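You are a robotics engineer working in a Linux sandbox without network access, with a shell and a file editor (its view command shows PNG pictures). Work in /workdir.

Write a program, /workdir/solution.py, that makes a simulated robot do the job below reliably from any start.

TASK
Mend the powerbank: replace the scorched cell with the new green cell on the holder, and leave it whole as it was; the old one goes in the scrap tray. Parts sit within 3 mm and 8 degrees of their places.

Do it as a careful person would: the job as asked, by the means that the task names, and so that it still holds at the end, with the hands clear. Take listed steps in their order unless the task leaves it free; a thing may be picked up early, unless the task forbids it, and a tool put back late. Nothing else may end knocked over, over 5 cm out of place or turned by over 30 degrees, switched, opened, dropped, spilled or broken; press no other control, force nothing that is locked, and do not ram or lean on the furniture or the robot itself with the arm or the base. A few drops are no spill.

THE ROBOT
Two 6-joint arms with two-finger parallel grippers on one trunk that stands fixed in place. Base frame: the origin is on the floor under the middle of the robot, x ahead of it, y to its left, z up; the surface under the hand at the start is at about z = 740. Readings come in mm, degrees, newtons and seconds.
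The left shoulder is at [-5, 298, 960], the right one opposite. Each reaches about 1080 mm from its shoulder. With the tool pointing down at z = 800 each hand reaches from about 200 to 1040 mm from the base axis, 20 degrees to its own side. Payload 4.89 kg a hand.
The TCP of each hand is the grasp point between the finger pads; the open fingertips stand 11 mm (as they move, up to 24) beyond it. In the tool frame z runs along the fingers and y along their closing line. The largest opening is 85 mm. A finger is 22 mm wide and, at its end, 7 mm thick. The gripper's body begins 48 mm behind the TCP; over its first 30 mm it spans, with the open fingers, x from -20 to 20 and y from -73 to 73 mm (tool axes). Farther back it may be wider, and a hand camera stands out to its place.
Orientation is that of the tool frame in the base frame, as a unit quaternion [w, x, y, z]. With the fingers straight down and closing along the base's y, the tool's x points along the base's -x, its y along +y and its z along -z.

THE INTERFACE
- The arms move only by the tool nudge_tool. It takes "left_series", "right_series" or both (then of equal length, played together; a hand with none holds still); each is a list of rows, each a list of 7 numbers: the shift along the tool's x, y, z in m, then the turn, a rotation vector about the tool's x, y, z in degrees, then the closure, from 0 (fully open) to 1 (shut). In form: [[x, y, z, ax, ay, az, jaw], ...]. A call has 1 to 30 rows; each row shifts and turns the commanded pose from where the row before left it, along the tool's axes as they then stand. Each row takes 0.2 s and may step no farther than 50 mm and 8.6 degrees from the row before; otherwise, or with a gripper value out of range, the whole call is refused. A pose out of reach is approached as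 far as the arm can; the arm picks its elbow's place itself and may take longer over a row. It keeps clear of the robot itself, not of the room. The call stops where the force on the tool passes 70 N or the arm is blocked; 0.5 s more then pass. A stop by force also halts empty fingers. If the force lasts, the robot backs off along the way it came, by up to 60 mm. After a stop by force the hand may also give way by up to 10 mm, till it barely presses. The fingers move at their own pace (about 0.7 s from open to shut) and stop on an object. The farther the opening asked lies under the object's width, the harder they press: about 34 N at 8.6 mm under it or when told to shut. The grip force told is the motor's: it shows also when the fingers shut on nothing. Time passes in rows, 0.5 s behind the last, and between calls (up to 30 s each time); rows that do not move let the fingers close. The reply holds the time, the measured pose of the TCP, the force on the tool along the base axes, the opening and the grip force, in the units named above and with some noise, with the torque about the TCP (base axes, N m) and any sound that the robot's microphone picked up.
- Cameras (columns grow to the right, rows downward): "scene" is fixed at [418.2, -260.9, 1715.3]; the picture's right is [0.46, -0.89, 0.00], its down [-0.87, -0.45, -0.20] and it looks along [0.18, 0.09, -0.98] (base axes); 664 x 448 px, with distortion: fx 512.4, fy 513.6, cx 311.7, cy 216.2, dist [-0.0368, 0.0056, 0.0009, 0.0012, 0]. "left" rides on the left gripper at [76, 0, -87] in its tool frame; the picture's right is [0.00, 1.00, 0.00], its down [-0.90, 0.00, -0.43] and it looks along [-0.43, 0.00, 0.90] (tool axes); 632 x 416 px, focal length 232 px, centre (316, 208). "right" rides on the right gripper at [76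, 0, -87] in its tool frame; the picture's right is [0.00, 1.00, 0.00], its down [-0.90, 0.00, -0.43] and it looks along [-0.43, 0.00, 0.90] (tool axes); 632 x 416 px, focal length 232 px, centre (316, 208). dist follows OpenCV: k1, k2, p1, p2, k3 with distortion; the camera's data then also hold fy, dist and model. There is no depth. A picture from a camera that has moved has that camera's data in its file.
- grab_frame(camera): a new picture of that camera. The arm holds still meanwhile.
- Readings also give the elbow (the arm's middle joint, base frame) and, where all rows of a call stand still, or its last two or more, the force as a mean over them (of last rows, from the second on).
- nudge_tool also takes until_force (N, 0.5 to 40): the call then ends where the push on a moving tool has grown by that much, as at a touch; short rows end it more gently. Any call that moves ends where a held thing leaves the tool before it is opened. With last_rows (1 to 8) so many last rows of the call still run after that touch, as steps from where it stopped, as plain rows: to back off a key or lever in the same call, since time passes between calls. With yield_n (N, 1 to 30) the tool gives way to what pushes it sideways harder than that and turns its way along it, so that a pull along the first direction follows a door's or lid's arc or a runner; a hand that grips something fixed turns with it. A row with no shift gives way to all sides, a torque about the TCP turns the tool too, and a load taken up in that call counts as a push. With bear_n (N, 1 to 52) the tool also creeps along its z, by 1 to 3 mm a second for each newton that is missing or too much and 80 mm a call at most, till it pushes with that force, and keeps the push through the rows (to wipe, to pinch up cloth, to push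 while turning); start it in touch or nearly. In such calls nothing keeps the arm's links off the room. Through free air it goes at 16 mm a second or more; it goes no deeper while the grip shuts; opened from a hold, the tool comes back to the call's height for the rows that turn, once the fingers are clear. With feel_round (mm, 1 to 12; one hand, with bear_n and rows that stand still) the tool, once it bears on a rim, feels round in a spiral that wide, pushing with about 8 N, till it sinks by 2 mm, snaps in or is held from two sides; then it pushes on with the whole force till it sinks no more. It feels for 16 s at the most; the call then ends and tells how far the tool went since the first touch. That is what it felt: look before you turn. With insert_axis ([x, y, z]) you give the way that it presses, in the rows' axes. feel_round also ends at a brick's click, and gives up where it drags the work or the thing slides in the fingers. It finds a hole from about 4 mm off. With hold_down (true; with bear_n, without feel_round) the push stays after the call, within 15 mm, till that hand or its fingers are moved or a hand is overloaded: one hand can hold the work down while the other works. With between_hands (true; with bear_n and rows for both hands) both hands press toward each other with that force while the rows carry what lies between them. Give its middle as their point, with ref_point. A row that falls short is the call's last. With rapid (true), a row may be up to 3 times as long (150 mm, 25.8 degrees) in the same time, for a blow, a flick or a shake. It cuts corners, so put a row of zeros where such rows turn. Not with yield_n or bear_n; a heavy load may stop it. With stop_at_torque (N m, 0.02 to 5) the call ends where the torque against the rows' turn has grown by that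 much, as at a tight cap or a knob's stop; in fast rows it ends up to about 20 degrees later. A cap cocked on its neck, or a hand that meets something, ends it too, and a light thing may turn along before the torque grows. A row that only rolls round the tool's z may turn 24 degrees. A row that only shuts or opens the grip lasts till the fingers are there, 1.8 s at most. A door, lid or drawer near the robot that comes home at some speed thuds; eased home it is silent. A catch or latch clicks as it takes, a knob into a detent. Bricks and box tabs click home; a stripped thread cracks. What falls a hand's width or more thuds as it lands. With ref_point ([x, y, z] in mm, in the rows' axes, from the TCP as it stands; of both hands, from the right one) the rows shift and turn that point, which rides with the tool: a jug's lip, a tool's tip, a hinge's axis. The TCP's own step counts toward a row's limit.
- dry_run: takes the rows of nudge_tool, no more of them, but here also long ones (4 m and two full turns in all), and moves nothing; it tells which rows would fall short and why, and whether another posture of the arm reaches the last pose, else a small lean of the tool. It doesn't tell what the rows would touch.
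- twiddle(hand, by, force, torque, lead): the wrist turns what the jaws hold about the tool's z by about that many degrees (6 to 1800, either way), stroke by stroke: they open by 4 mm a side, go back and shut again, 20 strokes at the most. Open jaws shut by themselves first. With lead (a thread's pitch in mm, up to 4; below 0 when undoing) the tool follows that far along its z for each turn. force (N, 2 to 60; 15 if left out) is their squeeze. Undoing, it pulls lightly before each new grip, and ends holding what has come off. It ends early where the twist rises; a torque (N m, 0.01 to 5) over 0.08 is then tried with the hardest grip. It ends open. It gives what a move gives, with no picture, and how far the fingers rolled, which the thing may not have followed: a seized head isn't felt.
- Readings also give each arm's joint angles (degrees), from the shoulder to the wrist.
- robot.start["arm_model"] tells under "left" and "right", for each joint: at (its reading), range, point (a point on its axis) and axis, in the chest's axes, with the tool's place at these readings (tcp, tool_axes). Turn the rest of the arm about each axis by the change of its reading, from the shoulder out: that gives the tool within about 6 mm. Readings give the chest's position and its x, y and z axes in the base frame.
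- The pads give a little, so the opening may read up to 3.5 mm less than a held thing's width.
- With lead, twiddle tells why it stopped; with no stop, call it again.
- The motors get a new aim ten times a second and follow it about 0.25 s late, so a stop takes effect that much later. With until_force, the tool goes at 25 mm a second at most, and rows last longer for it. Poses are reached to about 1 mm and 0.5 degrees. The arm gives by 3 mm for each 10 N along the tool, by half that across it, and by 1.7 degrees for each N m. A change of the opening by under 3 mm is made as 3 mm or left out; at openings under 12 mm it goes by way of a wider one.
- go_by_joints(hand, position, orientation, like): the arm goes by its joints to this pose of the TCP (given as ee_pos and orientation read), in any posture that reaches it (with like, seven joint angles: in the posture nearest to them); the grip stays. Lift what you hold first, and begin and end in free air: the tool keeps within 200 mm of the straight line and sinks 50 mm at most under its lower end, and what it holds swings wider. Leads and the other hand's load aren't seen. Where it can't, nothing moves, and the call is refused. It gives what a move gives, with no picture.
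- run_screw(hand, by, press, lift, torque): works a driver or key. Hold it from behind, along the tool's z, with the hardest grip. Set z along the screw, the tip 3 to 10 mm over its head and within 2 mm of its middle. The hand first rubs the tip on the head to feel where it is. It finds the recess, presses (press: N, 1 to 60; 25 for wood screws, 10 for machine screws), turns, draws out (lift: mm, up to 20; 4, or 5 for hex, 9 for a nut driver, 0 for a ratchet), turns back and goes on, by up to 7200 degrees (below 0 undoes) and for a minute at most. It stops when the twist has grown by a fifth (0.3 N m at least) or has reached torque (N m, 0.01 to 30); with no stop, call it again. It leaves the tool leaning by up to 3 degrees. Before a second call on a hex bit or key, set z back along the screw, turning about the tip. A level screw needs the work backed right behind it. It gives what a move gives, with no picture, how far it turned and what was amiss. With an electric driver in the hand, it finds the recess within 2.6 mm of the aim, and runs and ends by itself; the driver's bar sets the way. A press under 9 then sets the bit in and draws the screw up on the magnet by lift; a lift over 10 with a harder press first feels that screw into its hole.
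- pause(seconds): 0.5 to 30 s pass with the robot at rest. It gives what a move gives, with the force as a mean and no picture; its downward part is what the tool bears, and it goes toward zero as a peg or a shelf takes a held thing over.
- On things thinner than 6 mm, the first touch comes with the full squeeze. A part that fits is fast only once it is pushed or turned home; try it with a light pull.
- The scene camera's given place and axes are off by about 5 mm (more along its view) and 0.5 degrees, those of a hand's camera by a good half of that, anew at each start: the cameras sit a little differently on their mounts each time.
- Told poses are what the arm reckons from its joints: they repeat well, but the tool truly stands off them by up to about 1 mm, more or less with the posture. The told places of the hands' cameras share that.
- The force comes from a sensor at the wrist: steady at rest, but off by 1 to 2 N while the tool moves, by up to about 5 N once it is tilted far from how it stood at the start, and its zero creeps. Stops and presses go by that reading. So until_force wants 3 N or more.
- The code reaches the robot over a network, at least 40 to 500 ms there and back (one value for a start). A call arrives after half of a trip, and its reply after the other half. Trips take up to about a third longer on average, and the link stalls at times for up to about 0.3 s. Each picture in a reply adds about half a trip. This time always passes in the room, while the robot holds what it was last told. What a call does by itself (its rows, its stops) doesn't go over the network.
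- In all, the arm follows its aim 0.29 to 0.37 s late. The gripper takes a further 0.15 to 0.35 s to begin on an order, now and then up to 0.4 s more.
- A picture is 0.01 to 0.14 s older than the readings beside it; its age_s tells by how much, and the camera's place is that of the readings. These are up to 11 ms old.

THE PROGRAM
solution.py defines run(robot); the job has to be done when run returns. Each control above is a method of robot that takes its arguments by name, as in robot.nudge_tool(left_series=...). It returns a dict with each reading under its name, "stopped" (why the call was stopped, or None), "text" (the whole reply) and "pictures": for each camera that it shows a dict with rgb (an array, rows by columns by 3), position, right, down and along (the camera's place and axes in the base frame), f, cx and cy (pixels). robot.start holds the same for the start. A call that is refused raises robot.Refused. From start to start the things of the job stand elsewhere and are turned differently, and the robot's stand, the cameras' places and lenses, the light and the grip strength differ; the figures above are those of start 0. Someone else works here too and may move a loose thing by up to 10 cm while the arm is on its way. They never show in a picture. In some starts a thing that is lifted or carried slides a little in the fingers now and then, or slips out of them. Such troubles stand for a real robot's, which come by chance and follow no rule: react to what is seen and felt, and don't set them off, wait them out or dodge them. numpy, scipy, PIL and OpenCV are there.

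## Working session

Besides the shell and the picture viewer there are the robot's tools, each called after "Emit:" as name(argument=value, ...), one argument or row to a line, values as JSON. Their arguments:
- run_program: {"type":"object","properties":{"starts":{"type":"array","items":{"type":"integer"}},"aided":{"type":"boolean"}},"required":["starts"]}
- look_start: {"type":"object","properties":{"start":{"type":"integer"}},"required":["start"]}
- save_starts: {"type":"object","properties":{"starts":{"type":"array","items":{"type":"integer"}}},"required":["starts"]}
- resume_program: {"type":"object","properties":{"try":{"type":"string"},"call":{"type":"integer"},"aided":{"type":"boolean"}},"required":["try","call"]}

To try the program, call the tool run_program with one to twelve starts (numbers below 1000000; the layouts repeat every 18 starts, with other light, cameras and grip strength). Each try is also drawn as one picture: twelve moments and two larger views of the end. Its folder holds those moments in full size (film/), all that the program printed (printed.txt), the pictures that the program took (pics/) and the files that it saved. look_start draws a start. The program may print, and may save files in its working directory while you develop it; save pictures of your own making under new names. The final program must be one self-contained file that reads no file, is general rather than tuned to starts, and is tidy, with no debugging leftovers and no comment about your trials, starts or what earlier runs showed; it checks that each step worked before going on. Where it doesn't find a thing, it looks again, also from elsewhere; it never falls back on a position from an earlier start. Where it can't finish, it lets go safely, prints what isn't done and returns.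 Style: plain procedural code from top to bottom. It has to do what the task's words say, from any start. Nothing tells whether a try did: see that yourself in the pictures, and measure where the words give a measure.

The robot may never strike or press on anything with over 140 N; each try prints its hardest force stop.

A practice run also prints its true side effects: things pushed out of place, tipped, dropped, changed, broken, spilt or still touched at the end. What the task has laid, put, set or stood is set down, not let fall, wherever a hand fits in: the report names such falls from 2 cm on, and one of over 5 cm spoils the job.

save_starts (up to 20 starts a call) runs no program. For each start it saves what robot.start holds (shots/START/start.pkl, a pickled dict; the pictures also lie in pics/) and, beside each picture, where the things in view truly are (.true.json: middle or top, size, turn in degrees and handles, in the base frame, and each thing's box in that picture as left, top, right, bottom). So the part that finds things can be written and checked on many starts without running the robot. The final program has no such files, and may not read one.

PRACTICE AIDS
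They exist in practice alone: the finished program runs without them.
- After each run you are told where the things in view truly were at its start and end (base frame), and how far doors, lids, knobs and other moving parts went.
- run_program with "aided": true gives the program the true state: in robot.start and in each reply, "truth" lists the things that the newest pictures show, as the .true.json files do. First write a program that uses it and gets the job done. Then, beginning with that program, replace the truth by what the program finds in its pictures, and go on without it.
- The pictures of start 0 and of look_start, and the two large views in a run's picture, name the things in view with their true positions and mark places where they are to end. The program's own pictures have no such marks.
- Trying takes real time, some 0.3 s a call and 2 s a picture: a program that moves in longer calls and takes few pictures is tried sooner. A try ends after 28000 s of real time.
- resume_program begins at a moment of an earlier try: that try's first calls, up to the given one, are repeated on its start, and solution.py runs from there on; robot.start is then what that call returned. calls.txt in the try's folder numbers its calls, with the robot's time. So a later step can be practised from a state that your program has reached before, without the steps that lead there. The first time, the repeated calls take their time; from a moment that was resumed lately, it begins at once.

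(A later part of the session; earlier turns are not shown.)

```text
truly, at the end (base frame, mm): powerbank middle [711.0, -166.0, 755.0], turned -109.0 degrees; powerbank lid middle [705.0, -182.0, 758.0], turned -109.0 degrees; scorched cell middle [513.0, -225.0, 753.0], turned -120.0 degrees; scrap tray top [513.0, -226.0, 743.0], turned 149.0 degrees; powerbank leaflet middle [874.0, -295.0, 873.0], turned -90.0 degrees; brown mailer right front ear middle [476.0, 219.0, 741.0], turned to -0.0 degrees (shut 90.0, open 0.0); scrap tray middle [513.0, -226.0, 754.0], turned -31.0 degrees; brown mailer right outer wall middle [565.0, 210.0, 741.0], turned to -0.0 degrees (shut 90.0, open 0.0); brown mailer right wall top middle [565.0, 175.0, 741.0], turned to 0.0 degrees (shut 90.0, open 0.0); brown mailer front wall middle [475.0, 340.0, 741.0], turned to 0.0 degrees (shut 90.0, open 0.0); brown mailer right inner wall middle [565.0, 141.0, 741.0], turned to 0.0 degrees (shut 90.0, open 0.0); orange cable box middle [675.0, 40.0, 749.0], turned -96.0 degrees; brown mailer middle [565.0, 340.0, 741.0], turned -90.0 degrees; brown mailer right back ear middle [654.0, 219.0, 741.0], turned to -0.0 degrees (shut 90.0, open 0.0); black charger box middle [555.0, 40.0, 753.0], turned -96.0 degrees; brown mailer back wall middle [656.0, 340.0, 741.0], turned to -0.0 degrees (shut 90.0, open 0.0)
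truly, parts that move: brown mailer right inner wall turns from 90 (shut) to 0 (open) degrees: 0 at the start, 0 to 0 on the way, 0 at the end; brown mailer right wall top turns from 90 (shut) to 0 (open) degrees: 0 at the start, 0 to 0 on the way, 0 at the end; brown mailer right outer wall turns from 90 (shut) to 0 (open) degrees: -0 at the start, -0 to -0 on the way, -0 at the end; brown mailer right front ear turns from 90 (shut) to 0 (open) degrees: -0 at the start, -0 to -0 on the way, -0 at the end; brown mailer right back ear turns from 90 (shut) to 0 (open) degrees: -0 at the start, -0 to -0 on the way, -0 at the end; brown mailer right lid wing turns from 90 (shut) to 0 (open) degrees: 0 at the start, 0 to 0 on the way, 0 at the end; brown mailer front wall turns from 90 (shut) to 0 (open) degrees: 0 at the start, 0 to 0 on the way, 0 at the end; brown mailer back wall turns from 90 (shut) to 0 (open) degrees: -0 at the start, -0 to -0 on the way, -0 at the end
The powerbank is mended.

start 107: the program ran to its end; ended at 753 s after 385 calls; force stops 0; side effects: none; picture: runs/025_start107/film.png
truly, at the start (base frame, mm): powerbank middle [550.0, -159.0, 755.0], turned -79.0 degrees; green cell middle [615.0, -446.0, 749.0], turned -145.0 degrees; powerbank lid middle [554.0, -175.0, 758.0], turned -79.0 degrees; scrap tray top [725.0, -201.0, 743.0], turned 161.0 degrees; black charger box middle [605.0, 140.0, 753.0], turned -96.0 degrees; orange cable box middle [725.0, 140.0, 749.0], turned -96.0 degrees; holder middle [534.0, -317.0, 747.0], turned -94.0 degrees; brown mailer right inner wall middle [615.0, 241.0, 741.0], turned to 0.0 degrees (shut 90.0, open 0.0); scrap tray middle [725.0, -201.0, 754.0], turned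 -19.0 degrees; brown mailer right wall top middle [615.0, 275.0, 741.0], turned to 0.0 degrees (shut 90.0, open 0.0); brown mailer right outer wall middle [615.0, 310.0, 741.0], turned to -0.0 degrees (shut 90.0, open 0.0); brown mailer right front ear middle [526.0, 319.0, 741.0], turned to -0.0 degrees (shut 90.0, open 0.0); brown mailer right back ear middle [704.0, 319.0, 741.0], turned to -0.0 degrees (shut 90.0, open 0.0)
truly, at the end (base frame, mm): powerbank middle [552.0, -159.0, 755.0], turned -79.0 degrees; powerbank lid middle [555.0, -176.0, 758.0], turned -79.0 degrees; scorched cell middle [723.0, -203.0, 753.0], turned -64.0 degrees; scrap tray top [725.0, -201.0, 743.0], turned 161.0 degrees; holder middle [534.0, -317.0, 747.0], turned -94.0 degrees; scrap tray middle [725.0, -201.0, 754.0], turned -19.0 degrees; black charger box middle [605.0, 140.0, 753.0], turned -96.0 degrees; brown mailer right inner wall middle [615.0, 241.0, 741.0], turned to 0.0 degrees (shut 90.0, open 0.0); orange cable box middle [725.0, 140.0, 749.0], turned -96.0 degrees
truly, parts that move: brown mailer right inner wall turns from 90 (shut) to 0 (open) degrees: 0 at the start, 0 to 0 on the way, 0 at the end; brown mailer right wall top turns from 90 (shut) to 0 (open) degrees: 0 at the start, 0 to 0 on the way, 0 at the end; brown mailer right outer wall turns from 90 (shut) to 0 (open) degrees: -0 at the start, -0 to -0 on the way, -0 at the end; brown mailer right front ear turns from 90 (shut) to 0 (open) degrees: -0 at the start, -0 to -0 on the way, -0 at the end; brown mailer right back ear turns from 90 (shut) to 0 (open) degrees: -0 at the start, -0 to -0 on the way, -0 at the end; brown mailer front wall turns from 90 (shut) to 0 (open) degrees: 0 at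 the start, 0 to 0 on the way, 0 at the end; brown mailer back wall turns from 90 (shut) to 0 (open) degrees: -0 at the start, -0 to -0 on the way, -0 at the end; brown mailer right lid wing turns from 90 (shut) to 0 (open) degrees: 0 at the start, 0 to 0 on the way, 0 at the end
Trying again: the new cell is no longer where it was.
Trying again: the new cell slipped out of the fingers.
Trying again: the new cell slipped out of the fingers.
Trying again: the fingers met something on the way to the new cell.
The powerbank is mended.

start 108: the program ran to its end; ended at 265 s after 187 calls; force stops 0; side effects: none; picture: runs/025_start108/film.png
truly, at the start (base frame, mm): powerbank middle [500.0, -126.0, 755.0], turned -74.0 degrees; green cell middle [661.0, -405.0, 749.0], turned 96.0 degrees; powerbank lid middle [504.0, -142.0, 758.0], turned -74.0 degrees; scrap tray top [697.0, -275.0, 743.0], turned -178.0 degrees; black charger box middle [505.0, 140.0, 753.0], turned -96.0 degrees; orange cable box middle [625.0, 140.0, 749.0], turned -96.0 degrees; holder middle [507.0, -272.0, 747.0], turned -93.0 degrees; brown mailer right inner wall middle [515.0, 241.0, 741.0], turned to 0.0 degrees (shut 90.0, open 0.0); brown mailer right wall top middle [515.0, 275.0, 741.0], turned to 0.0 degrees (shut 90.0, open 0.0); scrap tray middle [697.0, -275.0, 754.0], turned 2.0 degrees; brown mailer right outer wall middle [515.0, 310.0, 741.0], turned to -0.0 degrees (shut 90.0, open 0.0); brown mailer right back ear middle [604.0, 319.0, 741.0], turned to -0.0 degrees (shut 90.0, open 0.0); brown mailer right front ear middle [426.0, 319.0, 741.0], turned to -0.0 degrees (shut 90.0, open 0.0); brown mailer right lid wing middle [695.0,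 330.0, 741.0], turned to 0.0 degrees (shut 90.0, open 0.0)
truly, at the end (base frame, mm): powerbank middle [499.0, -126.0, 755.0], turned -74.0 degrees; powerbank lid middle [504.0, -143.0, 758.0], turned -73.0 degrees; scorched cell middle [696.0, -276.0, 753.0], turned -89.0 degrees; scrap tray top [697.0, -275.0, 743.0], turned -178.0 degrees; holder middle [507.0, -272.0, 747.0], turned -93.0 degrees; brown mailer right inner wall middle [515.0, 241.0, 741.0], turned to 0.0 degrees (shut 90.0, open 0.0); black charger box middle [505.0, 140.0, 753.0], turned -96.0 degrees; brown mailer right wall top middle [515.0, 275.0, 741.0], turned to 0.0 degrees (shut 90.0, open 0.0); scrap tray middle [697.0, -275.0, 754.0], turned 2.0 degrees; brown mailer right outer wall middle [515.0, 310.0, 741.0], turned to -0.0 degrees (shut 90.0, open 0.0); brown mailer right back ear middle [604.0, 319.0, 741.0], turned to -0.0 degrees (shut 90.0, open 0.0); orange cable box middle [625.0, 140.0, 749.0], turned -96.0 degrees; brown mailer middle [515.0, 440.0, 741.0], turned -90.0 degrees; brown mailer right lid wing middle [695.0, 330.0, 741.0], turned to 0.0 degrees (shut 90.0, open 0.0); brown mailer back wall middle [606.0, 440.0, 741.0], turned to -0.0 degrees (shut 90.0, open 0.0); brown mailer lid middle [694.0, 440.0, 741.0], turned to -0.0 degrees (shut 90.0, open 0.0)
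truly, parts that move: brown mailer right inner wall turns from 90 (shut) to 0 (open) degrees: 0 at the start, 0 to 0 on the way, 0 at the end; brown mailer right wall top turns from 90 (shut) to 0 (open) degrees: 0 at the start, 0 to 0 on the way, 0 at the end; brown mailer right outer wall turns from 90 (shut) to 0 (open) degrees: -0 at the start, -0 to -0 on the way, -0 at the end; brown mailer right back ear turns from 90 (shut) to 0 (open) degrees: -0 at the start, -0 to -0 on the way, -0 at the end; brown mailer right front ear turns from 90 (shut) to 0 (open) degrees: -0 at the start, -0 to -0 on the way, -0 at the end; brown mailer right lid wing turns from 90 (shut) to 0 (open) degrees: 0 at the start, 0 to 0 on the way, 0 at the end; brown mailer front wall turns from 90 (shut) to 0 (open) degrees: 0 at the start, 0 to 0 on the way, 0 at the end; brown mailer back wall turns from 90 (shut) to 0 (open) degrees: -0 at the start, -0 to -0 on the way, -0 at the end
The powerbank is mended.

start 109: the program ran to its end; ended at 406 s after 241 calls; force stops 0; side effects: none; picture: runs/025_start109/film.png
truly, at the start (base frame, mm): powerbank middle [697.0, -29.0, 755.0], turned -77.0 degrees; green cell middle [630.0, -196.0, 749.0], turned 11.0 degrees; powerbank lid middle [700.0, -46.0, 758.0], turned -77.0 degrees; scrap tray top [807.0, -206.0, 743.0], turned 129.0 degrees; black charger box middle [655.0, 140.0, 753.0], turned -96.0 degrees; brown mailer right inner wall middle [665.0, 241.0, 741.0], turned to 0.0 degrees (shut 90.0, open 0.0); holder middle [638.0, -381.0, 747.0], turned -78.0 degrees; brown mailer right wall top middle [665.0, 275.0, 741.0], turned to 0.0 degrees (shut 90.0, open 0.0); brown mailer right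 front ear middle [576.0, 319.0, 741.0], turned to -0.0 degrees (shut 90.0, open 0.0); brown mailer right outer wall middle [665.0, 310.0, 741.0], turned to -0.0 degrees (shut 90.0, open 0.0); orange cable box middle [775.0, 140.0, 749.0], turned -96.0 degrees; brown mailer right back ear middle [754.0, 319.0, 741.0], turned to -0.0 degrees (shut 90.0, open 0.0); brown mailer front wall middle [575.0, 440.0, 741.0], turned to 0.0 degrees (shut 90.0, open 0.0); brown mailer middle [665.0, 440.0, 741.0], turned -90.0 degrees; scrap tray middle [807.0, -206.0, 754.0], turned -51.0 degrees; brown mailer right lid wing middle [845.0, 330.0, 741.0], turned to 0.0 degrees (shut 90.0, open 0.0)
truly, at the end (base frame, mm): powerbank middle [698.0, -28.0, 755.0], turned -78.0 degrees; powerbank lid middle [701.0, -45.0, 758.0], turned -78.0 degrees; scorched cell middle [806.0, -207.0, 753.0], turned -50.0 degrees; scrap tray top [807.0, -206.0, 743.0], turned 129.0 degrees; scrap tray middle [807.0, -206.0, 754.0], turned -51.0 degrees; black charger box middle [655.0, 140.0, 753.0], turned -96.0 degrees; orange cable box middle [775.0, 140.0, 749.0], turned -96.0 degrees; brown mailer right inner wall middle [665.0, 241.0, 741.0], turned to 0.0 degrees (shut 90.0, open 0.0); holder middle [638.0, -381.0, 747.0], turned -78.0 degrees; powerbank leaflet middle [1063.0, -211.0, 873.0], turned -88.0 degrees; brown mailer right back ear middle [754.0, 319.0, 741.0], turned to -0.0 degrees (shut 90.0, open 0.0); brown mailer right lid wing middle [845.0, 330.0, 741.0], turned to 0.0 degrees (shut 90.0, open 0.0)
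truly, parts that move: brown mailer right inner wall turns from 90 (shut) to 0 (open) degrees: 0 at the start, 0 to 0 on the way, 0 at the end; brown mailer right wall top turns from 90 (shut) to 0 (open) degrees: 0 at the start, 0 to 0 on the way, 0 at the end; brown mailer right front ear turns from 90 (shut) to 0 (open) degrees: -0 at the start, -0 to -0 on the way, -0 at the end; brown mailer right outer wall turns from 90 (shut) to 0 (open) degrees: -0 at the start, -0 to -0 on the way, -0 at the end; brown mailer right back ear turns from 90 (shut) to 0 (open) degrees: -0 at the start, -0 to -0 on the way, -0 at the end; brown mailer front wall turns from 90 (shut) to 0 (open) degrees: 0 at the start, 0 to 0 on the way, 0 at the end; brown mailer right lid wing turns from 90 (shut) to 0 (open) degrees: 0 at the start, 0 to 0 on the way, 0 at the end; brown mailer left front ear turns from 90 (shut) to 0 (open) degrees: -0 at the start, -0 to -0 on the way, -0 at the end
The powerbank is mended.

start 110: the program ran to its end; ended at 369 s after 205 calls; force stops 0; side effects: none; picture: runs/025_start110/film.png
truly, at the start (base frame, mm): powerbank middle [734.0, -213.0, 755.0], turned -75.0 degrees; green cell middle [652.0, -273.0, 749.0], turned 91.0 degrees; powerbank lid middle [738.0, -229.0, 758.0], turned -75.0 degrees; scrap tray top [732.0, -429.0, 743.0], turned 91.0 degrees; black charger box middle [605.0, 90.0, 753.0], turned -96.0 degrees; orange cable box middle [725.0, 90.0, 749.0], turned -96.0 degrees; holder middle [551.0, -386.0, 747.0], turned -97.0 degrees; brown mailer right inner wall middle [615.0, 191.0, 741.0], turned to 0.0 degrees (shut 90.0, open 0.0); brown mailer right wall top middle [615.0, 225.0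, 741.0], turned to 0.0 degrees (shut 90.0, open 0.0); brown mailer right outer wall middle [615.0, 260.0, 741.0], turned to -0.0 degrees (shut 90.0, open 0.0); brown mailer right front ear middle [526.0, 269.0, 741.0], turned to -0.0 degrees (shut 90.0, open 0.0); brown mailer right back ear middle [704.0, 269.0, 741.0], turned to -0.0 degrees (shut 90.0, open 0.0)
truly, at the end (base frame, mm): powerbank middle [734.0, -214.0, 755.0], turned -75.0 degrees; powerbank lid middle [738.0, -230.0, 758.0], turned -75.0 degrees; scorched cell middle [735.0, -429.0, 753.0], turned -89.0 degrees; scrap tray top [732.0, -429.0, 743.0], turned 91.0 degrees; powerbank leaflet middle [932.0, -340.0, 873.0], turned -90.0 degrees; scrap tray middle [732.0, -429.0, 754.0], turned -89.0 degrees; holder middle [551.0, -386.0, 747.0], turned -97.0 degrees; brown mailer right wall top middle [615.0, 225.0, 741.0], turned to 0.0 degrees (shut 90.0, open 0.0); brown mailer right outer wall middle [615.0, 260.0, 741.0], turned to -0.0 degrees (shut 90.0, open 0.0); brown mailer right inner wall middle [615.0, 191.0, 741.0], turned to 0.0 degrees (shut 90.0, open 0.0); black charger box middle [605.0, 90.0, 753.0], turned -96.0 degrees; brown mailer right back ear middle [704.0, 269.0, 741.0], turned to -0.0 degrees (shut 90.0, open 0.0); orange cable box middle [725.0, 90.0, 749.0], turned -96.0 degrees
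truly, parts that move: brown mailer right inner wall turns from 90 (shut) to 0 (open) degrees: 0 at the start, 0 to 0 on the way, 0 at the end; brown mailer right wall top turns from 90 (shut) to 0 (open) degrees: 0 at the start, 0 to 0 on the way, 0 at the end; brown mailer right outer wall turns from 90 (shut) to 0 (open) degrees: -0 at the start, -0 to -0 on the way, -0 at the end; brown mailer right front ear turns from 90 (shut) to 0 (open) degrees: -0 at the start, -0 to -0 on the way, -0 at the end; brown mailer right back ear turns from 90 (shut) to 0 (open) degrees: -0 at the start, -0 to -0 on the way, -0 at the end; brown mailer front wall turns from 90 (shut) to 0 (open) degrees: 0 at the start, 0 to 0 on the way, 0 at the end; brown mailer back wall turns from 90 (shut) to 0 (open) degrees: -0 at the start, -0 to -0 on the way, -0 at the end; brown mailer left front ear turns from 90 (shut) to 0 (open) degrees: -0 at the start, -0 to -0 on the way, -0 at the end
Trying again: the lid slipped out of the fingers.
The powerbank is mended.

start 111: the program ran to its end; ended at 271 s after 188 calls; force stops 0; side effects: none; picture: runs/025_start111/film.png
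truly, at the start (base frame, mm): powerbank middle [608.0, -210.0, 755.0], turned -91.0 degrees; green cell middle [509.0, -304.0, 749.0], turned -107.0 degrees; powerbank lid middle [608.0, -227.0, 758.0], turned -91.0 degrees; scrap tray top [679.0, -388.0, 743.0], turned 86.0 degrees; black charger box middle [555.0, 40.0, 753.0], turned -96.0 degrees; holder middle [501.0, -424.0, 747.0], turned -118.0 degrees; orange cable box middle [675.0, 40.0, 749.0], turned -96.0 degrees; brown mailer right inner wall middle [565.0, 141.0, 741.0], turned to 0.0 degrees (shut 90.0, open 0.0); brown mailer right wall top middle [565.0, 175.0, 741.0], turned to 0.0 degrees (shut 90.0, open 0.0); scrap tray middle [679.0, -388.0, 754.0], turned -94.0 degrees; brown mailer right outer wall middle [565.0, 210.0, 741.0], turned to -0.0 degrees (shut 90.0, open 0.0); brown mailer right front ear middle [476.0, 219.0, 741.0], turned to -0.0 degrees (shut 90.0, open 0.0); brown mailer right back ear middle [654.0, 219.0, 741.0], turned to -0.0 degrees (shut 90.0, open 0.0); brown mailer right lid wing middle [745.0, 230.0, 741.0], turned to 0.0 degrees (shut 90.0, open 0.0); brown mailer middle [565.0, 340.0, 741.0], turned -90.0 degrees; brown mailer front wall middle [475.0, 340.0, 741.0], turned to 0.0 degrees (shut 90.0, open 0.0)
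truly, at the end (base frame, mm): powerbank middle [607.0, -211.0, 755.0], turned -91.0 degrees; powerbank lid middle [607.0, -228.0, 758.0], turned -91.0 degrees; scorched cell middle [678.0, -389.0, 753.0], turned -93.0 degrees; scrap tray top [679.0, -388.0, 743.0], turned 86.0 degrees; scrap tray middle [679.0, -388.0, 754.0], turned -94.0 degrees; brown mailer right front ear middle [476.0, 219.0, 741.0], turned to -0.0 degrees (shut 90.0, open 0.0); holder middle [501.0, -424.0, 747.0], turned -118.0 degrees; brown mailer right outer wall middle [565.0, 210.0, 741.0], turned to -0.0 degrees (shut 90.0, open 0.0); brown mailer right wall top middle [565.0, 175.0, 741.0], turned to 0.0 degrees (shut 90.0, open 0.0); brown mailer right inner wall middle [565.0, 141.0, 741.0], turned to 0.0 degrees (shut 90.0, open 0.0); brown mailer right back ear middle [654.0, 219.0, 741.0], turned to -0.0 degrees (shut 90.0, open 0.0); black charger box middle [555.0, 40.0, 753.0], turned -96.0 degrees; powerbank leaflet middle [942.0, -288.0, 873.0], turned -96.0 degrees; orange cable box middle [675.0, 40.0, 749.0], turned -96.0 degrees; brown mailer back wall middle [656.0, 340.0, 741.0], turned to -0.0 degrees (shut 90.0, open 0.0); brown mailer right lid wing middle [745.0, 230.0, 741.0], turned to 0.0 degrees (shut 90.0, open 0.0)
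truly, parts that move: brown mailer right inner wall turns from 90 (shut) to 0 (open) degrees: 0 at the start, 0 to 0 on the way, 0 at the end; brown mailer right wall top turns from 90 (shut) to 0 (open) degrees: 0 at the start, 0 to 0 on the way, 0 at the end; brown mailer right outer wall turns from 90 (shut) to 0 (open) degrees: -0 at the start, -0 to -0 on the way, -0 at the end; brown mailer right front ear turns from 90 (shut) to 0 (open) degrees: -0 at the start, -0 to -0 on the way, -0 at the end; brown mailer right back ear turns from 90 (shut) to 0 (open) degrees: -0 at the start, -0 to -0 on the way, -0 at the end; brown mailer right lid wing turns from 90 (shut) to 0 (open) degrees: 0 at the start, 0 to 0 on the way, 0 at the end; brown mailer front wall turns from 90 (shut) to 0 (open) degrees: 0 at the start, 0 to 0 on the way, 0 at the end; brown mailer back wall turns from 90 (shut) to 0 (open) degrees: -0 at the start, -0 to -0 on the way, -0 at the end
The powerbank is mended.
```

View /workdir/runs/025_start107/film.png

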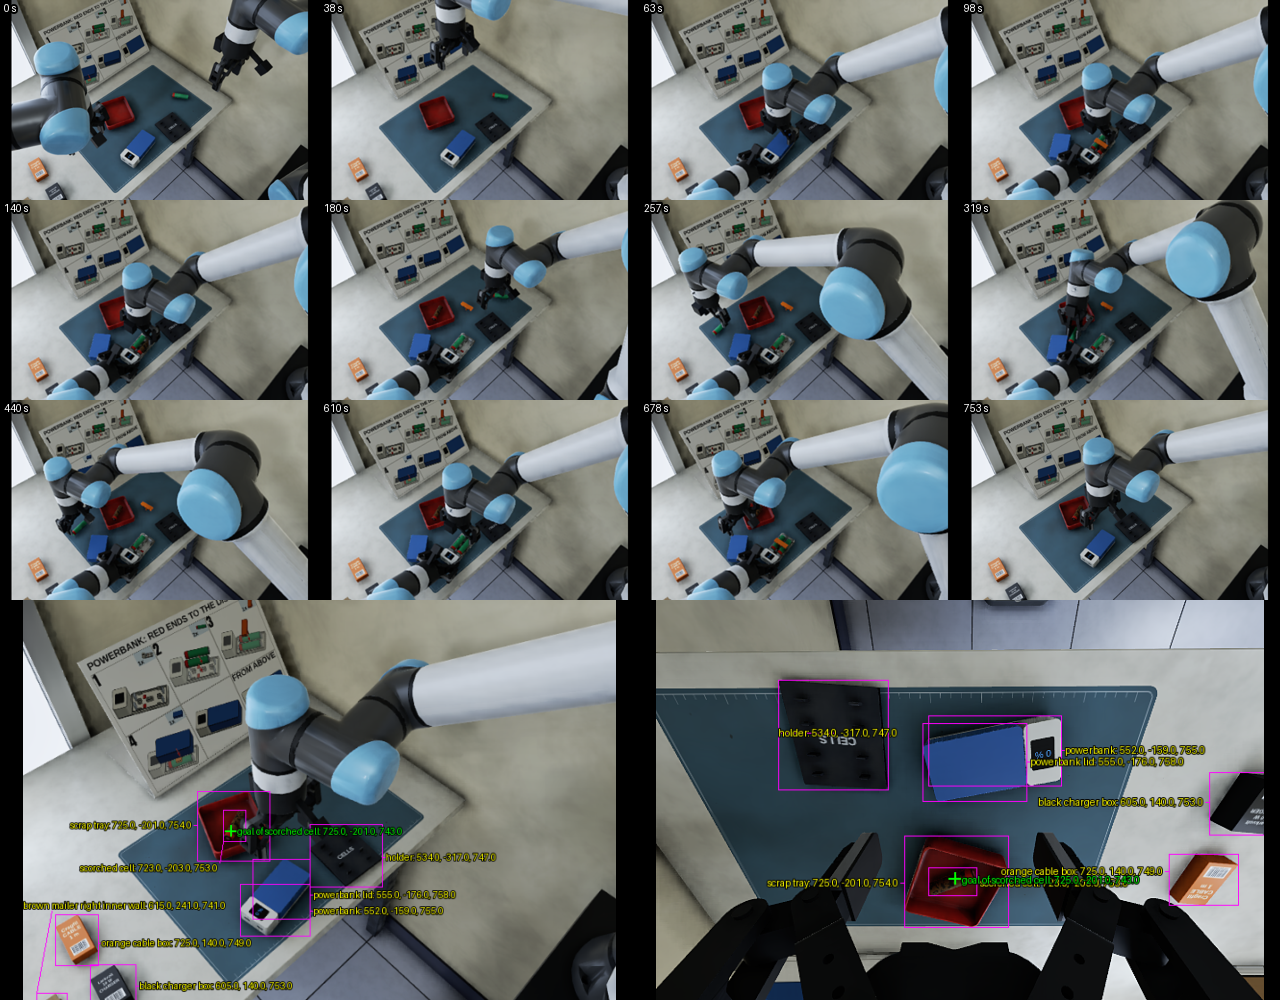

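```bash
cd /workdir && sed -n 800,1200p solution.py
```

```text
    views = []
    for goal in max(close_poses(point), key=lambda pair: all(hands_apart(goal, 85) for goal in pair), default=[]):
        travel_open(goal)
        views.append(look("right"))
    return views


def remember_bank(bank):
    """Note where the bank is, and with it the parts in it."""
    places, before = state["places"], state.get("bank", bank)
    for name in places:
        if distance(places[name], before) < 40:
            places[name] = bank @ inverse(before) @ places[name]
    state["bank"] = places["bank"] = places["open bank"] = bank
    return bank


def lid_way_up(views, place, before):
    """The lid's outline is the same upside down: tell its hollow side by the shade inside the rim."""
    eyes = [(inverse(place) @ view["camera"])[:3, 3] for view in views]
    slant, view = max(zip([eye[2] / np.linalg.norm(eye) for eye in eyes], views), key=lambda pair: abs(pair[0]))
    edge = SHAPES["lid"]["points"]
    edge = edge[None, edge[:, 2] == np.copysign(12, slant)]
    rim, inside = (project(view, apply(place, edge * [1 - inset / 47, 1 - inset / 30, 1])) for inset in (1.5, 7))
    blue, shades = view["masks"][BLUE], view["rgb"][..., 2] + 1
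    seen = (sample(blue, rim) > 0.5) & (sample(blue, inside) > 0.5)
    if abs(slant) < 0.15 or seen.sum() < 20:
        turned = before[:3, 2] @ place[:3, 2] < 0
    else:
        hollow = np.median(sample(shades, inside)[seen] / sample(shades, rim)[seen]) < 0.78
        turned = hollow == (slant > 0)
    return place @ DOWN if turned else place


def remember(name, place):
    """Note where a thing is. The lid and the clamp look the same both ways round: keep their way."""
    if name in BANKS:
        return remember_bank(on_table(place))
    before = state["places"].get(name, place)
    if name == "lid":
        place = lid_way_up(state["close"], place, before)
    length = {"lid": 0, "clamp": 1}.get(name)
    if length is not None and before[:3, length] @ place[:3, length] < 0:
        place = place @ pose(yaw=180)
    state["places"][name] = place
    return place


def locate(name):
    """Find a thing: where it was last seen, or else anywhere on the table."""
    others = [place for other, place in state["places"].items() if other != name and other in CELLS]
    others = others if name in CELLS else []
    rough = state["places"].get(name)
    if rough is None:
        rough = search([state["survey"]], name, others)[0]
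    for side in (0, -110, 110, None):
        for _ in range(2 if rough is not None else 0):
            state["close"] = close_views(rough[:3, 3])
            place, score = search(state["close"], name, others)
            if score < 0.3:
                break
            if score > SURE[name] and np.linalg.norm((place - rough)[:2, 3]) < 45:
                return remember(name, place)
            rough = place
        if side is not None:
            travel(survey_pose(side))
            rough = search([look("right")], name, others)[0]
    raise Trouble(f"the {name} is nowhere to be seen")


def still_there(name, place):
    """Check with a new picture that a thing has not been moved since it was found; give its pose."""
    view = look("right")
    now = refine([view], name, place, FLAT, reaches=(8, 6, 4, 3, 2))
    if distance(now, place) > 7 or likeness(view, name, now) < SURE[name] - 0.2:
        raise Trouble(f"the {name} is no longer where it was")
    return now


def calibrate():
    """Find how the right camera truly sits on its hand, from the bank seen from several sides."""
    bank = locate("bank")
    x, y, _ = bank[:3, 3]
    inward = 130 if y < state["mat"][:, 1].mean() else -130
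    views = []
    for heading, height, side in ((110, 60, 0), (180, 55, 0), (250, 60, 0), (180, 270, inward)):
        goals = [pose(x - back, y + side, TABLE + height, heading) @ DOWN for back in range(0, 120, 15)]
        travel(max(goals, key=lambda goal: usable("right", goal)))
        views.append(look("right"))
    seen = [inverse(view["told"]) @ bank for view in views]
    found = adjust(views, SHAPES["bank"],
                   lambda v: [inverse(pose(*v[:6])) @ s @ pose(v[6], v[7], 0, v[8]) for s in seen],
                   MOUNT + [8, 8, 5], (16, 10, 6, 4, 3, 2, 2))
    bank = bank @ pose(found[6], found[7], 0, found[8])
    for view in views:
        view["camera"] = view["told"] @ pose(*found[:6])
        if likeness(view, "bank", bank) < SURE["bank"] or distance(refine([view], "bank", bank, FLAT), bank) > 1.2:
            raise Trouble("the pictures of the bank do not agree")
    state["mount"]["right"] = pose(*found[:6])
    state["survey"]["camera"] = state["survey"]["told"] @ state["mount"]["right"]
    state["mat"] = mat_in([state["survey"]])
    remember_bank(bank)


def in_hand():
    """Measure, with the cameras of both hands, how the load sits in the right hand's fingers."""
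    load = state["load"]
    name, held = load["name"], tool("right") @ load["pose"]
    views = [look("right"), look("left")]
    guesses = [held @ pose(x, 0, z, pitch=pitch) for x in (0, -8, 8) for z in (0, -6) for pitch in (0, -15, 15)]
    places = [refine(views, name, guess, [6, 1, 6, 1.5, 10, 1.5], reaches=(12, 8, 5, 3, 2, 2)) for guess in guesses]
    scores = np.array([mean_likeness(views, name, place) for place in places])
    place = places[0 if scores[0] > scores.max() - 0.04 else np.argmax(scores)]
    load["pose"] = inverse(tool("right")) @ place
    if name in CELLS:
        load["pose"] = load["pose"] @ pose(roll=turn_between(place, held)[0])
    return load["pose"]


# ---------------------------------------------------------------- picking up and setting down

CARRY = 40.0

# The ways to pinch each thing, the usual one first: a frame in the thing with its y along the closing
# line, the width there, the opening to come with, and how far the fingertips should pass the frame.
PINCHES = {
    "bank": [(pose(5, 0, 6), 60, 76, 3.2)],
    "open bank": [(pose(-47, 0, 15), 60, 76, 7.7)],
    "lid": ([(pose(x, 0, 6), 60, opening, 13.7) for x in (0, -30, 30) for opening in (74, 65)]
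            + [(pose(), 60, 74, 9), (pose(y=18, roll=-90), 24, 38, 9), (pose(y=-18, roll=90), 24, 38, 9)]),
    "clamp": ([(pose(z=9), 52, 64, 10.4), (pose(z=-8), 4.5, 16, 3.5)]
              + [(pose(0, y, 9, 90), 16, 26, 8) for y in (0, -20, 20)]),
    **dict.fromkeys(CELLS, [(pose(x), 18, opening, 4.9) for x in (0, -22, 22) for opening in (27, 22)]
                    + [(pose(0, y, 3, 90), 65, 72, 8) for y in (-5, 5)]),
}

# A fallen part is righted by quarter turns: how it lies on the way, and how the hand comes to it next.
STAGES = {"lid": [(pose(z=47, pitch=90), pose(z=47, yaw=180, pitch=-45)),
                  (pose(z=47, pitch=-90), pose(z=47, pitch=-45))],
          "clamp": [(pose(z=8, pitch=90), pose(z=10, yaw=180, pitch=-45)),
                    (pose(z=8, pitch=-90), pose(z=10, pitch=-45)),
                    (pose(z=12, pitch=180), pose(z=20, pitch=-45))]}


def grip_at(frame, width, depth):
    return frame @ pose(z=fingertip(width) - depth) @ DOWN


def leans_too_far(grip):
    return lean_of(grip @ DOWN) > 52


def usual_grip(name, place):
    """The tool's pose, the width held and the opening to come with."""
    frame, width, opening, depth = PINCHES[name][0]
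    return grip_at(place @ frame, width, depth), width, opening


def obstacles():
    """Points on the edges of all the things whose places are known."""
    things = [(name, place) for name, place in state["places"].items() if name not in BANKS]
    return np.vstack([apply(place, SHAPES[name]["points"]) for name, place in things + [("case", state["bank"])]])


def held_back(grip, width, opening, ground, points):
    """How far short of a grip the hand has to stop for its fingers to clear the ground, and some points."""
    tip = fingertip(width)
    corners = apply(grip, [(x, y, tip) for x in (-11, 11) for y in (-opening / 2 - 7, opening / 2 + 7)])
    x, y, z = apply(inverse(grip), points).T
    under = (np.abs(x) < 12) & (np.abs(y) > opening / 2 - 1) & (np.abs(y) < opening / 2 + 8.5)
    return max((TABLE + ground + 1 - corners[:, 2].min()) / -grip[2, 2], 0), (tip + 1 - z[under]).max(initial=0)


def stages(name):
    """The ways to set a thing down, the best first, each with the grip that takes it up again."""
    upright = RESTS[name][0]
    grip, width, _ = usual_grip(name, upright)
    return [(upright, grip)] + [(rest, grip_at(frame, width, 0)) for rest, frame in STAGES.get(name, [])]


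def possible_grips(name, place):
    """The grips with which the right arm can take a thing up and set it down."""
    ground, points = min(heights(name, place).min(), 8), obstacles()
    to_rests = [rest @ inverse(place) for rest, _ in stages(name)]
    for rank, (frame, width, opening, depth) in enumerate(PINCHES[name]):
        pitches = range(-180, 180, 15) if name in STAGES else range(-50, 60, 10)
        rolls = (0, 9, -9, 17, -17, 30, -30) if width == 18 else (0, 12, -12) if width > 30 else (0,)
        for pitch, roll, yaw in product(pitches, rolls, (0, 180)):
            grip = grip_at(place @ frame @ pose(roll=roll) @ pose(yaw=yaw, pitch=pitch), width, depth)
            if width > 5:
                grip = grip @ pose(7 * grip[2, 0])
            if leans_too_far(grip) or all(leans_too_far(change @ grip) for change in to_rests):
                continue
            by_ground, by_things = held_back(grip, width, opening, ground, points)
            back = max(by_ground, min(by_things, depth - 2))
            grip = grip @ pose(z=-back)
            if back < depth - 1 and usable("right", grip, opening):
                cost = (6 * rank + abs(pitch) + abs(roll) * (1 if width == 18 else 10) + yaw / 36
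                        + 40 * back / depth + 200 * (by_things > back))
                yield {"pose": grip, "width": width, "opening": opening, "spare": depth - back - 2, "cost": cost}


def fingertips(grip):
    """Points on the ends of the two open fingers."""
    half, tip = grip["opening"] / 2, fingertip(grip["opening"])
    return apply(grip["pose"], [[(x, side * (half + y), tip) for x in (-12, -4, 4, 12) for y in (0, 4, 8)]
                                for side in (-1, 1)])


def past_failures(grip):
    """A count of the failed grips that had their fingertips at the same places or, in part, near them."""
    tips = fingertips(grip).mean(1)
    gaps = np.array([min(np.abs(tips - failed[::way]).max() for way in (1, -1)) for failed in state["failed"]])
    return (gaps < 2.2).sum() + 0.25 * (gaps < 25).sum()


def choose_grip(name, place):
    """The best grip on a thing. Once one has failed there, look where the fingertips would land."""
    grips = list(possible_grips(name, place))
    if not grips:
        raise Trouble(f"there is no way to grip the {name}")
    room = free_room(name, place)
    for grip in grips:
        body = hand_balls(grip["pose"], grip["opening"])
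        grip["cost"] += (100 * past_failures(grip) + 100 * (margin(room, body[body[:, 3] > 20])[0] < 0)
                         + 25 * (not hands_apart(grip["pose"], grip["opening"])))
    if any(np.linalg.norm(failed.mean(0) - place[:3, 3]) < 35 for failed in state["failed"]):
        tips = np.array([np.vstack(fingertips(grip)) for grip in grips])
        free = [sample(closed(view["masks"][MAT] | silhouette(view, name, place), 7), project(view, tips))
                for view in state["close"]]
        for grip, share in zip(grips, np.max(free, axis=0).mean(1)):
            grip["cost"] += 200 * (1 - share)
    return min(grips, key=lambda grip: grip["cost"])


def grasp(name, place, width):
    """Shut the right hand on a thing and check that it is held."""
    set_opening("right", 0)
    if not width - 4 < opening_of("right") < width + 2.5:
        raise Trouble(f"the fingers did not close on the {name}")
    held = inverse(tool("right")) @ place
    held[1, 3] = 0
    if name in CELLS:
        held = held @ pose(roll=np.degrees(np.arctan2(held[2, 1], -held[2, 2])))
    state["load"] = {"name": name, "width": opening_of("right"), "pose": held, "from": place}


def lift(clearance=CARRY):
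    """Draw the load straight up, gently at first, till it clears what lies on the table."""
    name = state["load"]["name"]
    needed = clearance - heights(name, tool("right") @ state["load"]["pose"]).min()
    goal = pose(z=max(needed, 0)) @ tool("right")
    if needed > 12 and move("right", pose(z=10) @ tool("right"), step=1.5, until_force=35):
        raise Trouble(f"the {name} does not come free")
    move("right", goal, step=8)


def pick_up(name, place, grip, clearance=CARRY):
    """Grip a thing that lies loose, and lift it."""
    before = grip["pose"] @ pose(z=-24)
    if not hands_apart(grip["pose"], grip["opening"]):
        let_go_of_bank()
    travel_open(at_height(before, max(height_of(before), headroom())))
    change = still_there(name, place) @ inverse(place)
    goal = change @ grip["pose"]
    set_opening("right", grip["opening"])
    state["failed"].append(fingertips(grip).mean(1))
    touched = move("right", change @ before, step=5, until_force=5) or move("right", goal, step=4, until_force=5)
    if touched and distance(tool("right"), goal) > max(grip["spare"], 1.5):
        move("right", aim_of("right") @ pose(z=-15), step=5)
        raise Trouble(f"the fingers met something on the way to the {name}")
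    grasp(name, change @ place, grip["width"])
    lift(clearance)
    state["failed"].pop()


def carry_over(place):
    """Carry the load to just above a pose."""
    name = state["load"]["name"]
    travel(pose(z=CARRY - heights(name, place).min()) @ place @ inverse(state["load"]["pose"]))


def release(opening):
    state["load"] = None
    set_opening("right", opening)
    move("right", tool("right") @ pose(z=-24), step=6)


def set_down(place):
    """Lower the load, which hangs over a pose, till it touches there, and let go of it."""
    load = state["load"]
    goal = place @ inverse(load["pose"])
    touched = height_of(tool("right")) > height_of(goal) + 10 and move("right", pose(z=7) @ goal, step=5, until_force=4)
    if not touched and not move("right", pose(z=-10) @ goal, step=1, until_force=3):
        raise Trouble(f"the {load['name']} did not touch down")
    if height_of(tool("right")) > height_of(goal) + 12:
        state["blocked"].append(place[:2, 3])
        raise Trouble(f"something is in the way under the {load['name']}")
    release(load["width"] + 12)


def choose_spot(name):
    """A free place on the mat for the load, from which it can be taken up again."""
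    load = state["load"]
    room = free_room(name, load["from"])
    points = mat_points(45)
    away = np.linalg.norm(points - state["bank"][:2, 3], axis=1)
    left = state["bank"] @ HOLD
    _, _, next_opening, _ = PINCHES[name][0]
    for rest, next_grip in stages(name):
        options = []
        for turn in range(-180, 180, 30):
            level = pose(0, 0, TABLE, yaw_of(state["bank"]) + turn)
            place = level @ rest
            grips = [(place @ inverse(load["pose"]), load["width"] + 12), (level @ next_grip, next_opening)]
            if leans_too_far(grips[0][0]):
                continue
            gaps = margin(room, np.vstack([thing_balls(name, place)] + [hand_balls(*grip) for grip in grips]), points)
            merits = np.minimum(gaps, 28) - 0.04 * away - 0.04 * abs(turn)
            options += [(merit, point, place, grips) for merit, point in zip(merits[gaps > 3], points[gaps > 3])]
        for _, point, place, grips in sorted(options, key=lambda option: -option[0]):
            there = pose(*point)
            if all(usable("right", there @ grip, opening) and hands_apart(there @ grip, 85, left)
                   for grip, opening in grips):
                return there @ place
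    raise Trouble(f"there is no free place for the {name}")


def set_aside():
    spot = choose_spot(state["load"]["name"])
    carry_over(spot)
    set_down(spot)


def fetch(name):
    """Take up a loose thing in its usual grip, setting it down to grip anew where need be."""
    for _ in range(5):
        place = locate(name)
        grip = choose_grip(name, place)
        off = inverse(usual_grip(name, place)[0]) @ grip["pose"]
        suits = off[0, 0] > 0.995 and off[2, 2] > (0.8 if name in CELLS else 0.99) and abs(off[0, 3]) < 5
        if not suits:
            survey()
        pick_up(name, place, grip)
        if suits:
            return
        set_aside()
    raise Trouble(f"the {name} cannot be gripped the right way round")


# ---------------------------------------------------------------- holding the bank

HOLD = pose(-57, 0, 23) @ DOWN @ pose(pitch=55)
WATCH = pose(17, 0, 85) @ DOWN


def bank_name():
    return "bank" if state["lid on"] else "open bank"


def park_left():
    rise("left", 110)
    move("left", pose(470, 230, TABLE + 250, -100) @ DOWN @ pose(pitch=55), step=40)


def let_go_of_bank():
    """Open the left hand and take it out of the way."""
    state["holding"] = False
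    if height_of(tool("left")) < 200:
        set_opening("left", 78)
        move("left", tool("left") @ pose(z=-35), step=10)
        park_left()


def holdable(bank):
    """Whether both arms can work on the bank where it lies."""
    return (-150 < yaw_of(bank) < -30 and wrist("left", bank @ HOLD)[1] > 0
            and all(usable("left", bank @ HOLD @ pose(z=back), 78) for back in (0, -35))
            and all(usable("right", bank @ pose(25, y, z) @ DOWN, 74) for y in (-15, 15) for z in (30, 90)))


def bank_balls(bank):
    """Balls that fill the bank and the hands that work on it."""
    return np.vstack([thing_balls("bank", bank), hand_balls(bank @ HOLD, 78),
                      hand_balls(bank @ pose(11, 0, 22) @ DOWN, 76)])


def shift_bank(bank, goal):
    """Move the bank with the right hand, lifting it no higher than its way calls for."""
    name, change = bank_name(), goal @ inverse(bank)
    options = [(grip, path("right", grip["pose"], change @ grip["pose"], 10)) for grip in possible_grips(name, bank)]
    options = [(grip, way) for grip, way in options if all(usable("right", stop, grip["opening"]) for stop in way)]
    if not options:
        raise Trouble("the bank cannot be reached")
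    grip, way = min(options, key=lambda option: option[0]["cost"] + 100 * past_failures(option[0]) + len(option[1]))
    held = inverse(way[0]) @ bank
    swept = np.vstack([np.vstack([thing_balls("bank", stop @ held), hand_balls(stop, 60)]) for stop in way])
    clearance = 5 if margin(free_room("bank", bank), swept)[0] > 2 else CARRY
    pick_up(name, bank, grip, clearance)
    move("right", pose(z=clearance) @ goal @ inverse(state["load"]["pose"]), step=14)
    set_down(goal)
```

```bash
cd /workdir && sed -n 1200,1530p solution.py; ls runs/025_start107 runs/025_start107/pics | head -30
```

```text
    set_down(goal)


def make_room(bank):
    """Where the hands cannot work on the bank as it lies, move it as little as that takes."""
    room = free_room("bank", bank)
    if holdable(bank) and margin(room, bank_balls(bank))[0] > 0:
        return bank
    points = np.vstack([bank[:2, 3], mat_points(40)])
    away = np.linalg.norm(points - bank[:2, 3], axis=1)
    options = []
    for yaw in [yaw_of(bank)] + list(range(-140, -35, 5)):
        gaps = margin(room, bank_balls(pose(0, 0, TABLE, yaw)), points)
        costs = away + abs(wrap(yaw - yaw_of(bank))) - 2 * np.minimum(gaps, 15)
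        options += [(cost, *point, yaw) for cost, point in zip(costs[gaps > 4], points[gaps > 4])]
    for _, x, y, yaw in sorted(options):
        goal = pose(x, y, TABLE, yaw)
        if all(holdable(pose(5) @ goal @ pose(yaw=turn)) for turn in (-3, 3)):
            state.setdefault("home", bank)
            shift_bank(bank, goal)
            return locate(bank_name())
    raise Trouble("there is no room to work on the bank")


def hold_bank():
    """Grip the display block with the left hand, then measure the bank and the left camera's seat."""
    if state["holding"]:
        return
    name = bank_name()
    let_go_of_bank()
    bank = locate(name)
    survey()
    bank = make_room(bank)
    if not holdable(bank):
        raise Trouble("the bank does not lie where it was put")
    travel(bank @ WATCH)
    grip = bank @ HOLD
    state["jaw"]["left"] = 1 - 78 / 85
    move("left", at_height(grip @ pose(z=-35), 110), step=40)
    move("left", grip @ pose(z=-35), step=20)
    still_there(name, bank)
    if move("left", grip, step=5, until_force=6) and distance(tool("left"), grip) > 3:
        raise Trouble("the left hand met something on the way to the bank")
    set_opening("left", 0)
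    if abs(opening_of("left") - 59) > 3.5:
        raise Trouble("the left hand did not close on the bank")
    views = [look("right")]
    move("right", bank @ pose(5, 0, 55) @ DOWN)
    views.append(look("right"))
    bank = refine(views, name, bank, FLAT)
    left = look("left")
    seen = inverse(left["told"]) @ bank
    mount = pose(*adjust([left], SHAPES[name], lambda v: [inverse(pose(*v)) @ seen], MOUNT, (20, 12, 6, 4, 3, 2)))
    left["camera"] = left["told"] @ mount
    if min(likeness(view, name, bank) for view in views + [left]) < SURE[name]:
        raise Trouble("the bank does not lie in the left hand as it should")
    state["mount"]["left"], state["holding"] = mount, True
    remember_bank(bank)


# ---------------------------------------------------------------- the steps of the job

# For each part: where its way in begins, from its seat, and how far over the seat it may first touch.
WAYS_IN = {"lid": ((2, 0, 27), 4.0), "clamp": ((0, 0, 12), 5.5), **dict.fromkeys(CELLS, ((0, 0, 22), 5.0))}


def seat_of(name):
    heights = {"lid": 18.0, "clamp": 15.0}
    side = {"old cell": 1, "new cell": 1, "good cell": -1}.get(name, 0) * state["side"]
    return state["bank"] @ pose(17, 14 * side, heights.get(name, 11.5))


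def bank_views():
    """Pictures of the held bank from both hands."""
    hold_bank()
    travel_open(state["bank"] @ WATCH)
    return [look("right"), look("left")]


def sits(views, name):
    """Whether the pictures show a part in its seat."""
    seat = seat_of(name)
    place = refine(views, name, seat, [3, 3, 3, 4, 4, 4], reaches=(6, 4, 3, 2))
    x, y, z = (inverse(seat) @ place)[:3, 3]
    good = (max(abs(x), abs(y)) < 2.5 and abs(z) < (2 if name in CELLS else 1)
            and np.linalg.norm(turn_between(seat, place)) < 4
            and mean_likeness(views, name, place) > SURE[name] - 0.1)
    if good:
        state["places"][name] = seat
    return good


def in_seat(name):
    """Whether a part that was last near its seat lies in it."""
    near = name in state["places"] and distance(state["places"][name], seat_of(name)) < 60
    return near and sits(bank_views(), name)


def over_bank(name, place):
    x, y, _ = apply(inverse(state["bank"]) @ place, SHAPES[name]["points"]).T
    return ((np.abs(x) < 70) & (np.abs(y) < 46)).any()


def beside_other_cell(seat):
    """A cell's seat, shifted and rolled outward so that the inner finger passes the other cell."""
    side = np.sign((inverse(state["bank"]) @ seat)[1, 3])
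    return seat @ pose(y=0.7 * side, roll=-5 * side)


def pull_out(name):
    """Grip a part in its seat and draw it out."""
    seat = beside_other_cell(seat_of(name)) if name in CELLS else seat_of(name)
    grip, width, opening = usual_grip(name, seat)
    set_opening("right", 21 if name in CELLS else opening)
    move("right", grip @ pose(z=-24), step=12)
    move("right", grip, step=2, until_force=4)
    if height_of(tool("right")) > height_of(grip) + 4.2:
        raise Trouble(f"the fingers met something on the way to the {name}")
    grasp(name, seat, width)
    lift()


def take_off(name):
    """Take the lid or the clamp off the bank and stand it on the mat."""
    if sits(bank_views(), name):
        state["lid on"] = False
        pull_out(name)
    else:
        place = locate(name)
        if not over_bank(name, place) and heights(name, place).max() < CARRY:
            return
        fetch(name)
    set_aside()


def find_scorched_side():
    views = bank_views()
    scores = {}
    for side in (-1, 1):
        state["side"] = side
        scores[side] = sum(likeness(view, name, seat_of(name)) for view in views for name in ("old cell", "good cell"))
    state["side"] = max(scores, key=scores.get)
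    if abs(scores[1] - scores[-1]) < 0.6:
        raise Trouble("it is not clear which cell is the scorched one")
    for name in ("old cell", "good cell"):
        state["places"][name] = seat_of(name)


def in_tray(tray, place):
    x, y, z = (inverse(tray) @ place)[:3, 3]
    return max(abs(x), abs(y)) < 50 and z < 19


def tray_below(tray):
    """Whether the tray still lies at its pose, judged by what the hand and its load leave in view."""
    view = look("right")
    drawn = draw(view, SHAPES["tray"], inverse(view["camera"]) @ tray) > 0
    red, mat = view["masks"][RED], view["masks"][MAT]
    patches, _ = ndimage.label(red)
    beyond = np.isin(patches, patches[drawn & red]) & ~drawn
    return (drawn & mat).sum() + beyond.sum() < 0.2 * (drawn & red).sum()


def spot_in_tray(tray):
    """Where to lay the held cell: as level and as near the tray's middle as the arm allows."""
    name, held = state["load"]["name"], inverse(state["load"]["pose"])
    leans = [(0, roll) for roll in range(-18, 19, 6)] + [(pitch, 0) for pitch in (-36, -28, -20, 20, 28, 36)]
    options = []
    for left, (pitch, roll), yaw in product((0, 7, 14), leans, range(0, 360, 45)):
        spot = pose(y=left) @ tray @ pose(yaw=yaw, pitch=pitch, roll=roll)
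        spot = pose(z=3 - heights(name, spot).min()) @ spot
        if usable("right", spot @ held, 30):
            turn = -spot[:3, 0] @ state["places"][name][:3, 0]
            options.append((left + abs(roll) + 2 * abs(pitch) + turn + 30 * (not hands_apart(spot @ held, 30)), spot))
    if not options:
        raise Trouble("the tray cannot be reached")
    return min(options, key=lambda option: option[0])[1]


def scrap_old_cell():
    """Lay the scorched cell in the middle of the scrap tray."""
    name = "old cell"
    tray = on_table(locate("tray"))
    if in_seat(name):
        pull_out(name)
    elif in_tray(tray, locate(name)):
        return
    else:
        fetch(name)
    spot = spot_in_tray(tray)
    carry_over(spot)
    if not tray_below(tray):
        raise Trouble("the tray is no longer where it was")
    set_down(spot)
    if not in_tray(tray, locate(name)):
        raise Trouble("the scorched cell is not in the tray")


def press_home():
    """Push the load down firmly and ease off again; tell whether it snapped in."""
    snapped = False
    rest = state["reply"]["right_ft_force"][2]
    for _ in range(4):
        missing = (21 if snapped else 30) - (state["reply"]["right_ft_force"][2] - rest)
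        if missing < 3:
            break
        nudge("right", [(0, 0, min(missing, 21) * 0.33 / 8000, 0, 0, 0)] * 8 + [np.zeros(6)] * 2)
        snapped |= any(sound in state["reply"]["text"] for sound in ("snap", "click"))
    pushed = state["reply"]["right_ft_force"][2] - rest
    nudge("right", [(0, 0, -pushed * 0.3 / 4000, 0, 0, 0)] * 4)
    return snapped


def put_in(name):
    """Bring a part to its seat, and press it home if it is a push fit."""
    hold_bank()
    if name in CELLS and in_seat(name):
        return
    fetch(name)
    if not state["holding"]:
        set_aside()
        hold_bank()
        fetch(name)
    seat = seat_of(name)
    aim = beside_other_cell(seat) if name in CELLS else seat
    carry_over(aim)
    start, lead_in = WAYS_IN[name]
    hover = pose(*state["bank"][:3, :3] @ start)
    for x, y in ((0, 0), (0.8, 0), (-0.8, 0), (0, 0.8), (0, -0.8)):
        for _ in range(2):
            goal = aim @ pose(x, y) @ inverse(in_hand())
            if lean_of(goal @ DOWN) > 14:
                raise Trouble(f"the {name} has turned in the fingers")
            move("right", hover @ goal, step=8)
        move("right", pose(z=-3) @ goal, step=1.5, until_force=4)
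        if height_of(tool("right")) - height_of(goal) < lead_in:
            break
        move("right", hover @ goal, step=6)
    else:
        raise Trouble(f"the {name} does not go into its seat")
    snapped = name in CELLS or press_home()
    release(21 if name in CELLS else usual_grip(name, seat)[2])
    if not sits(bank_views(), name) or not snapped:
        raise Trouble(f"the {name} is not home in its seat")
    state["lid on"] = name == "lid"


def put_bank_back():
    """Let go of the bank and, if it was moved to make room, return it to where it lay."""
    let_go_of_bank()
    bank = locate("bank")
    if "home" in state:
        survey()
        if margin(free_room("bank", bank), thing_balls("bank", state["home"]))[0] > 0:
            shift_bank(bank, state["home"])
            if distance(locate("bank"), state["home"]) > 10:
                raise Trouble("the bank is not back in its place")


def empty_hand():
    """Set down whatever the right hand holds, and raise it."""
    load = state["load"]
    if load and load["name"] in SEATED:
        lift()
        set_aside()
    elif load:
        move("right", pose(z=-CARRY - 5) @ tool("right"), step=2, until_force=4)
        release(load["width"] + 12)
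    elif height_of(tool("right")) < 60 and state["jaw"]["right"] == 1 and opening_of("right") > 2:
        release(opening_of("right") + 4)
    rise("right", 80, step=10)


def let_go_safely():
    """Leave nothing in the hands, and both hands clear of the table."""
    try:
        empty_hand()
    except Trouble:
        if state["load"]:
            move("right", at_height(tool("right"), 20), step=2, until_force=4)
            release(state["load"]["width"] + 8)
    let_go_of_bank()
    rise("right", 150)


def persist(step, *arguments):
    """Do a step; when it goes wrong, free the right hand and begin the step again."""
    for attempt in range(1, ATTEMPTS + 1):
        try:
            if attempt > 1:
                empty_hand()
                if "survey" in state:
                    survey()
            step(*arguments)
            return
        except Trouble as trouble:
            if attempt == ATTEMPTS:
                raise
            print(f"Trying again: {trouble}.")


def run(robot):
    chest = np.array(robot.start["chest position"])
    hands = ("left", "right")
    state.clear()
    state.update({"robot": robot, "reply": robot.start, "load": None, "holding": False, "lid on": True,
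                  "side": 0, "places": {}, "failed": [], "blocked": [], "aims": {},
                  "jaw": dict.fromkeys(hands, 0.0), "mount": dict.fromkeys(hands, np.eye(4)),
                  "shoulder": {hand: chest + robot.start["arm_model"][hand]["point"][0] for hand in hands}})
    steps = [("find the mat", find_mat),
             ("find the powerbank", calibrate),
             ("take off the lid", take_off, "lid"),
             ("take out the clamp", take_off, "clamp"),
             ("find the scorched cell", find_scorched_side),
             ("lay the scorched cell in the scrap tray", scrap_old_cell),
             ("put in the new cell", put_in, "new cell"),
             ("check the other cell", put_in, "good cell"),
             ("press the clamp home", put_in, "clamp"),
             ("press the lid home", put_in, "lid"),
             ("leave the powerbank where it lay", put_bank_back)]
    try:
        while steps:
            persist(*steps[0][1:])
            steps.pop(0)
        print("The powerbank is mended.")
    except Trouble as trouble:
        print(f"Stopped: {trouble}. Not done: {'; '.join(step[0] for step in steps)}.")
    try:
        let_go_safely()
    except Trouble as trouble:
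        print(f"The hands could not be taken clear: {trouble}.")
runs/025_start107:
calls.txt
film
film.png
pics
printed.txt
solution.py

runs/025_start107/pics:
000_left.json
000_left.png
000_right.json
000_right.png
000_scene.json
000_scene.png
004_right.json
004_right.png
006_right.json
006_right.png
009_right.json
009_right.png
011_right.json
011_right.png
014_right.json
014_right.png
017_right.json
017_right.png
021_right.json
021_right.png
024_right.json
```

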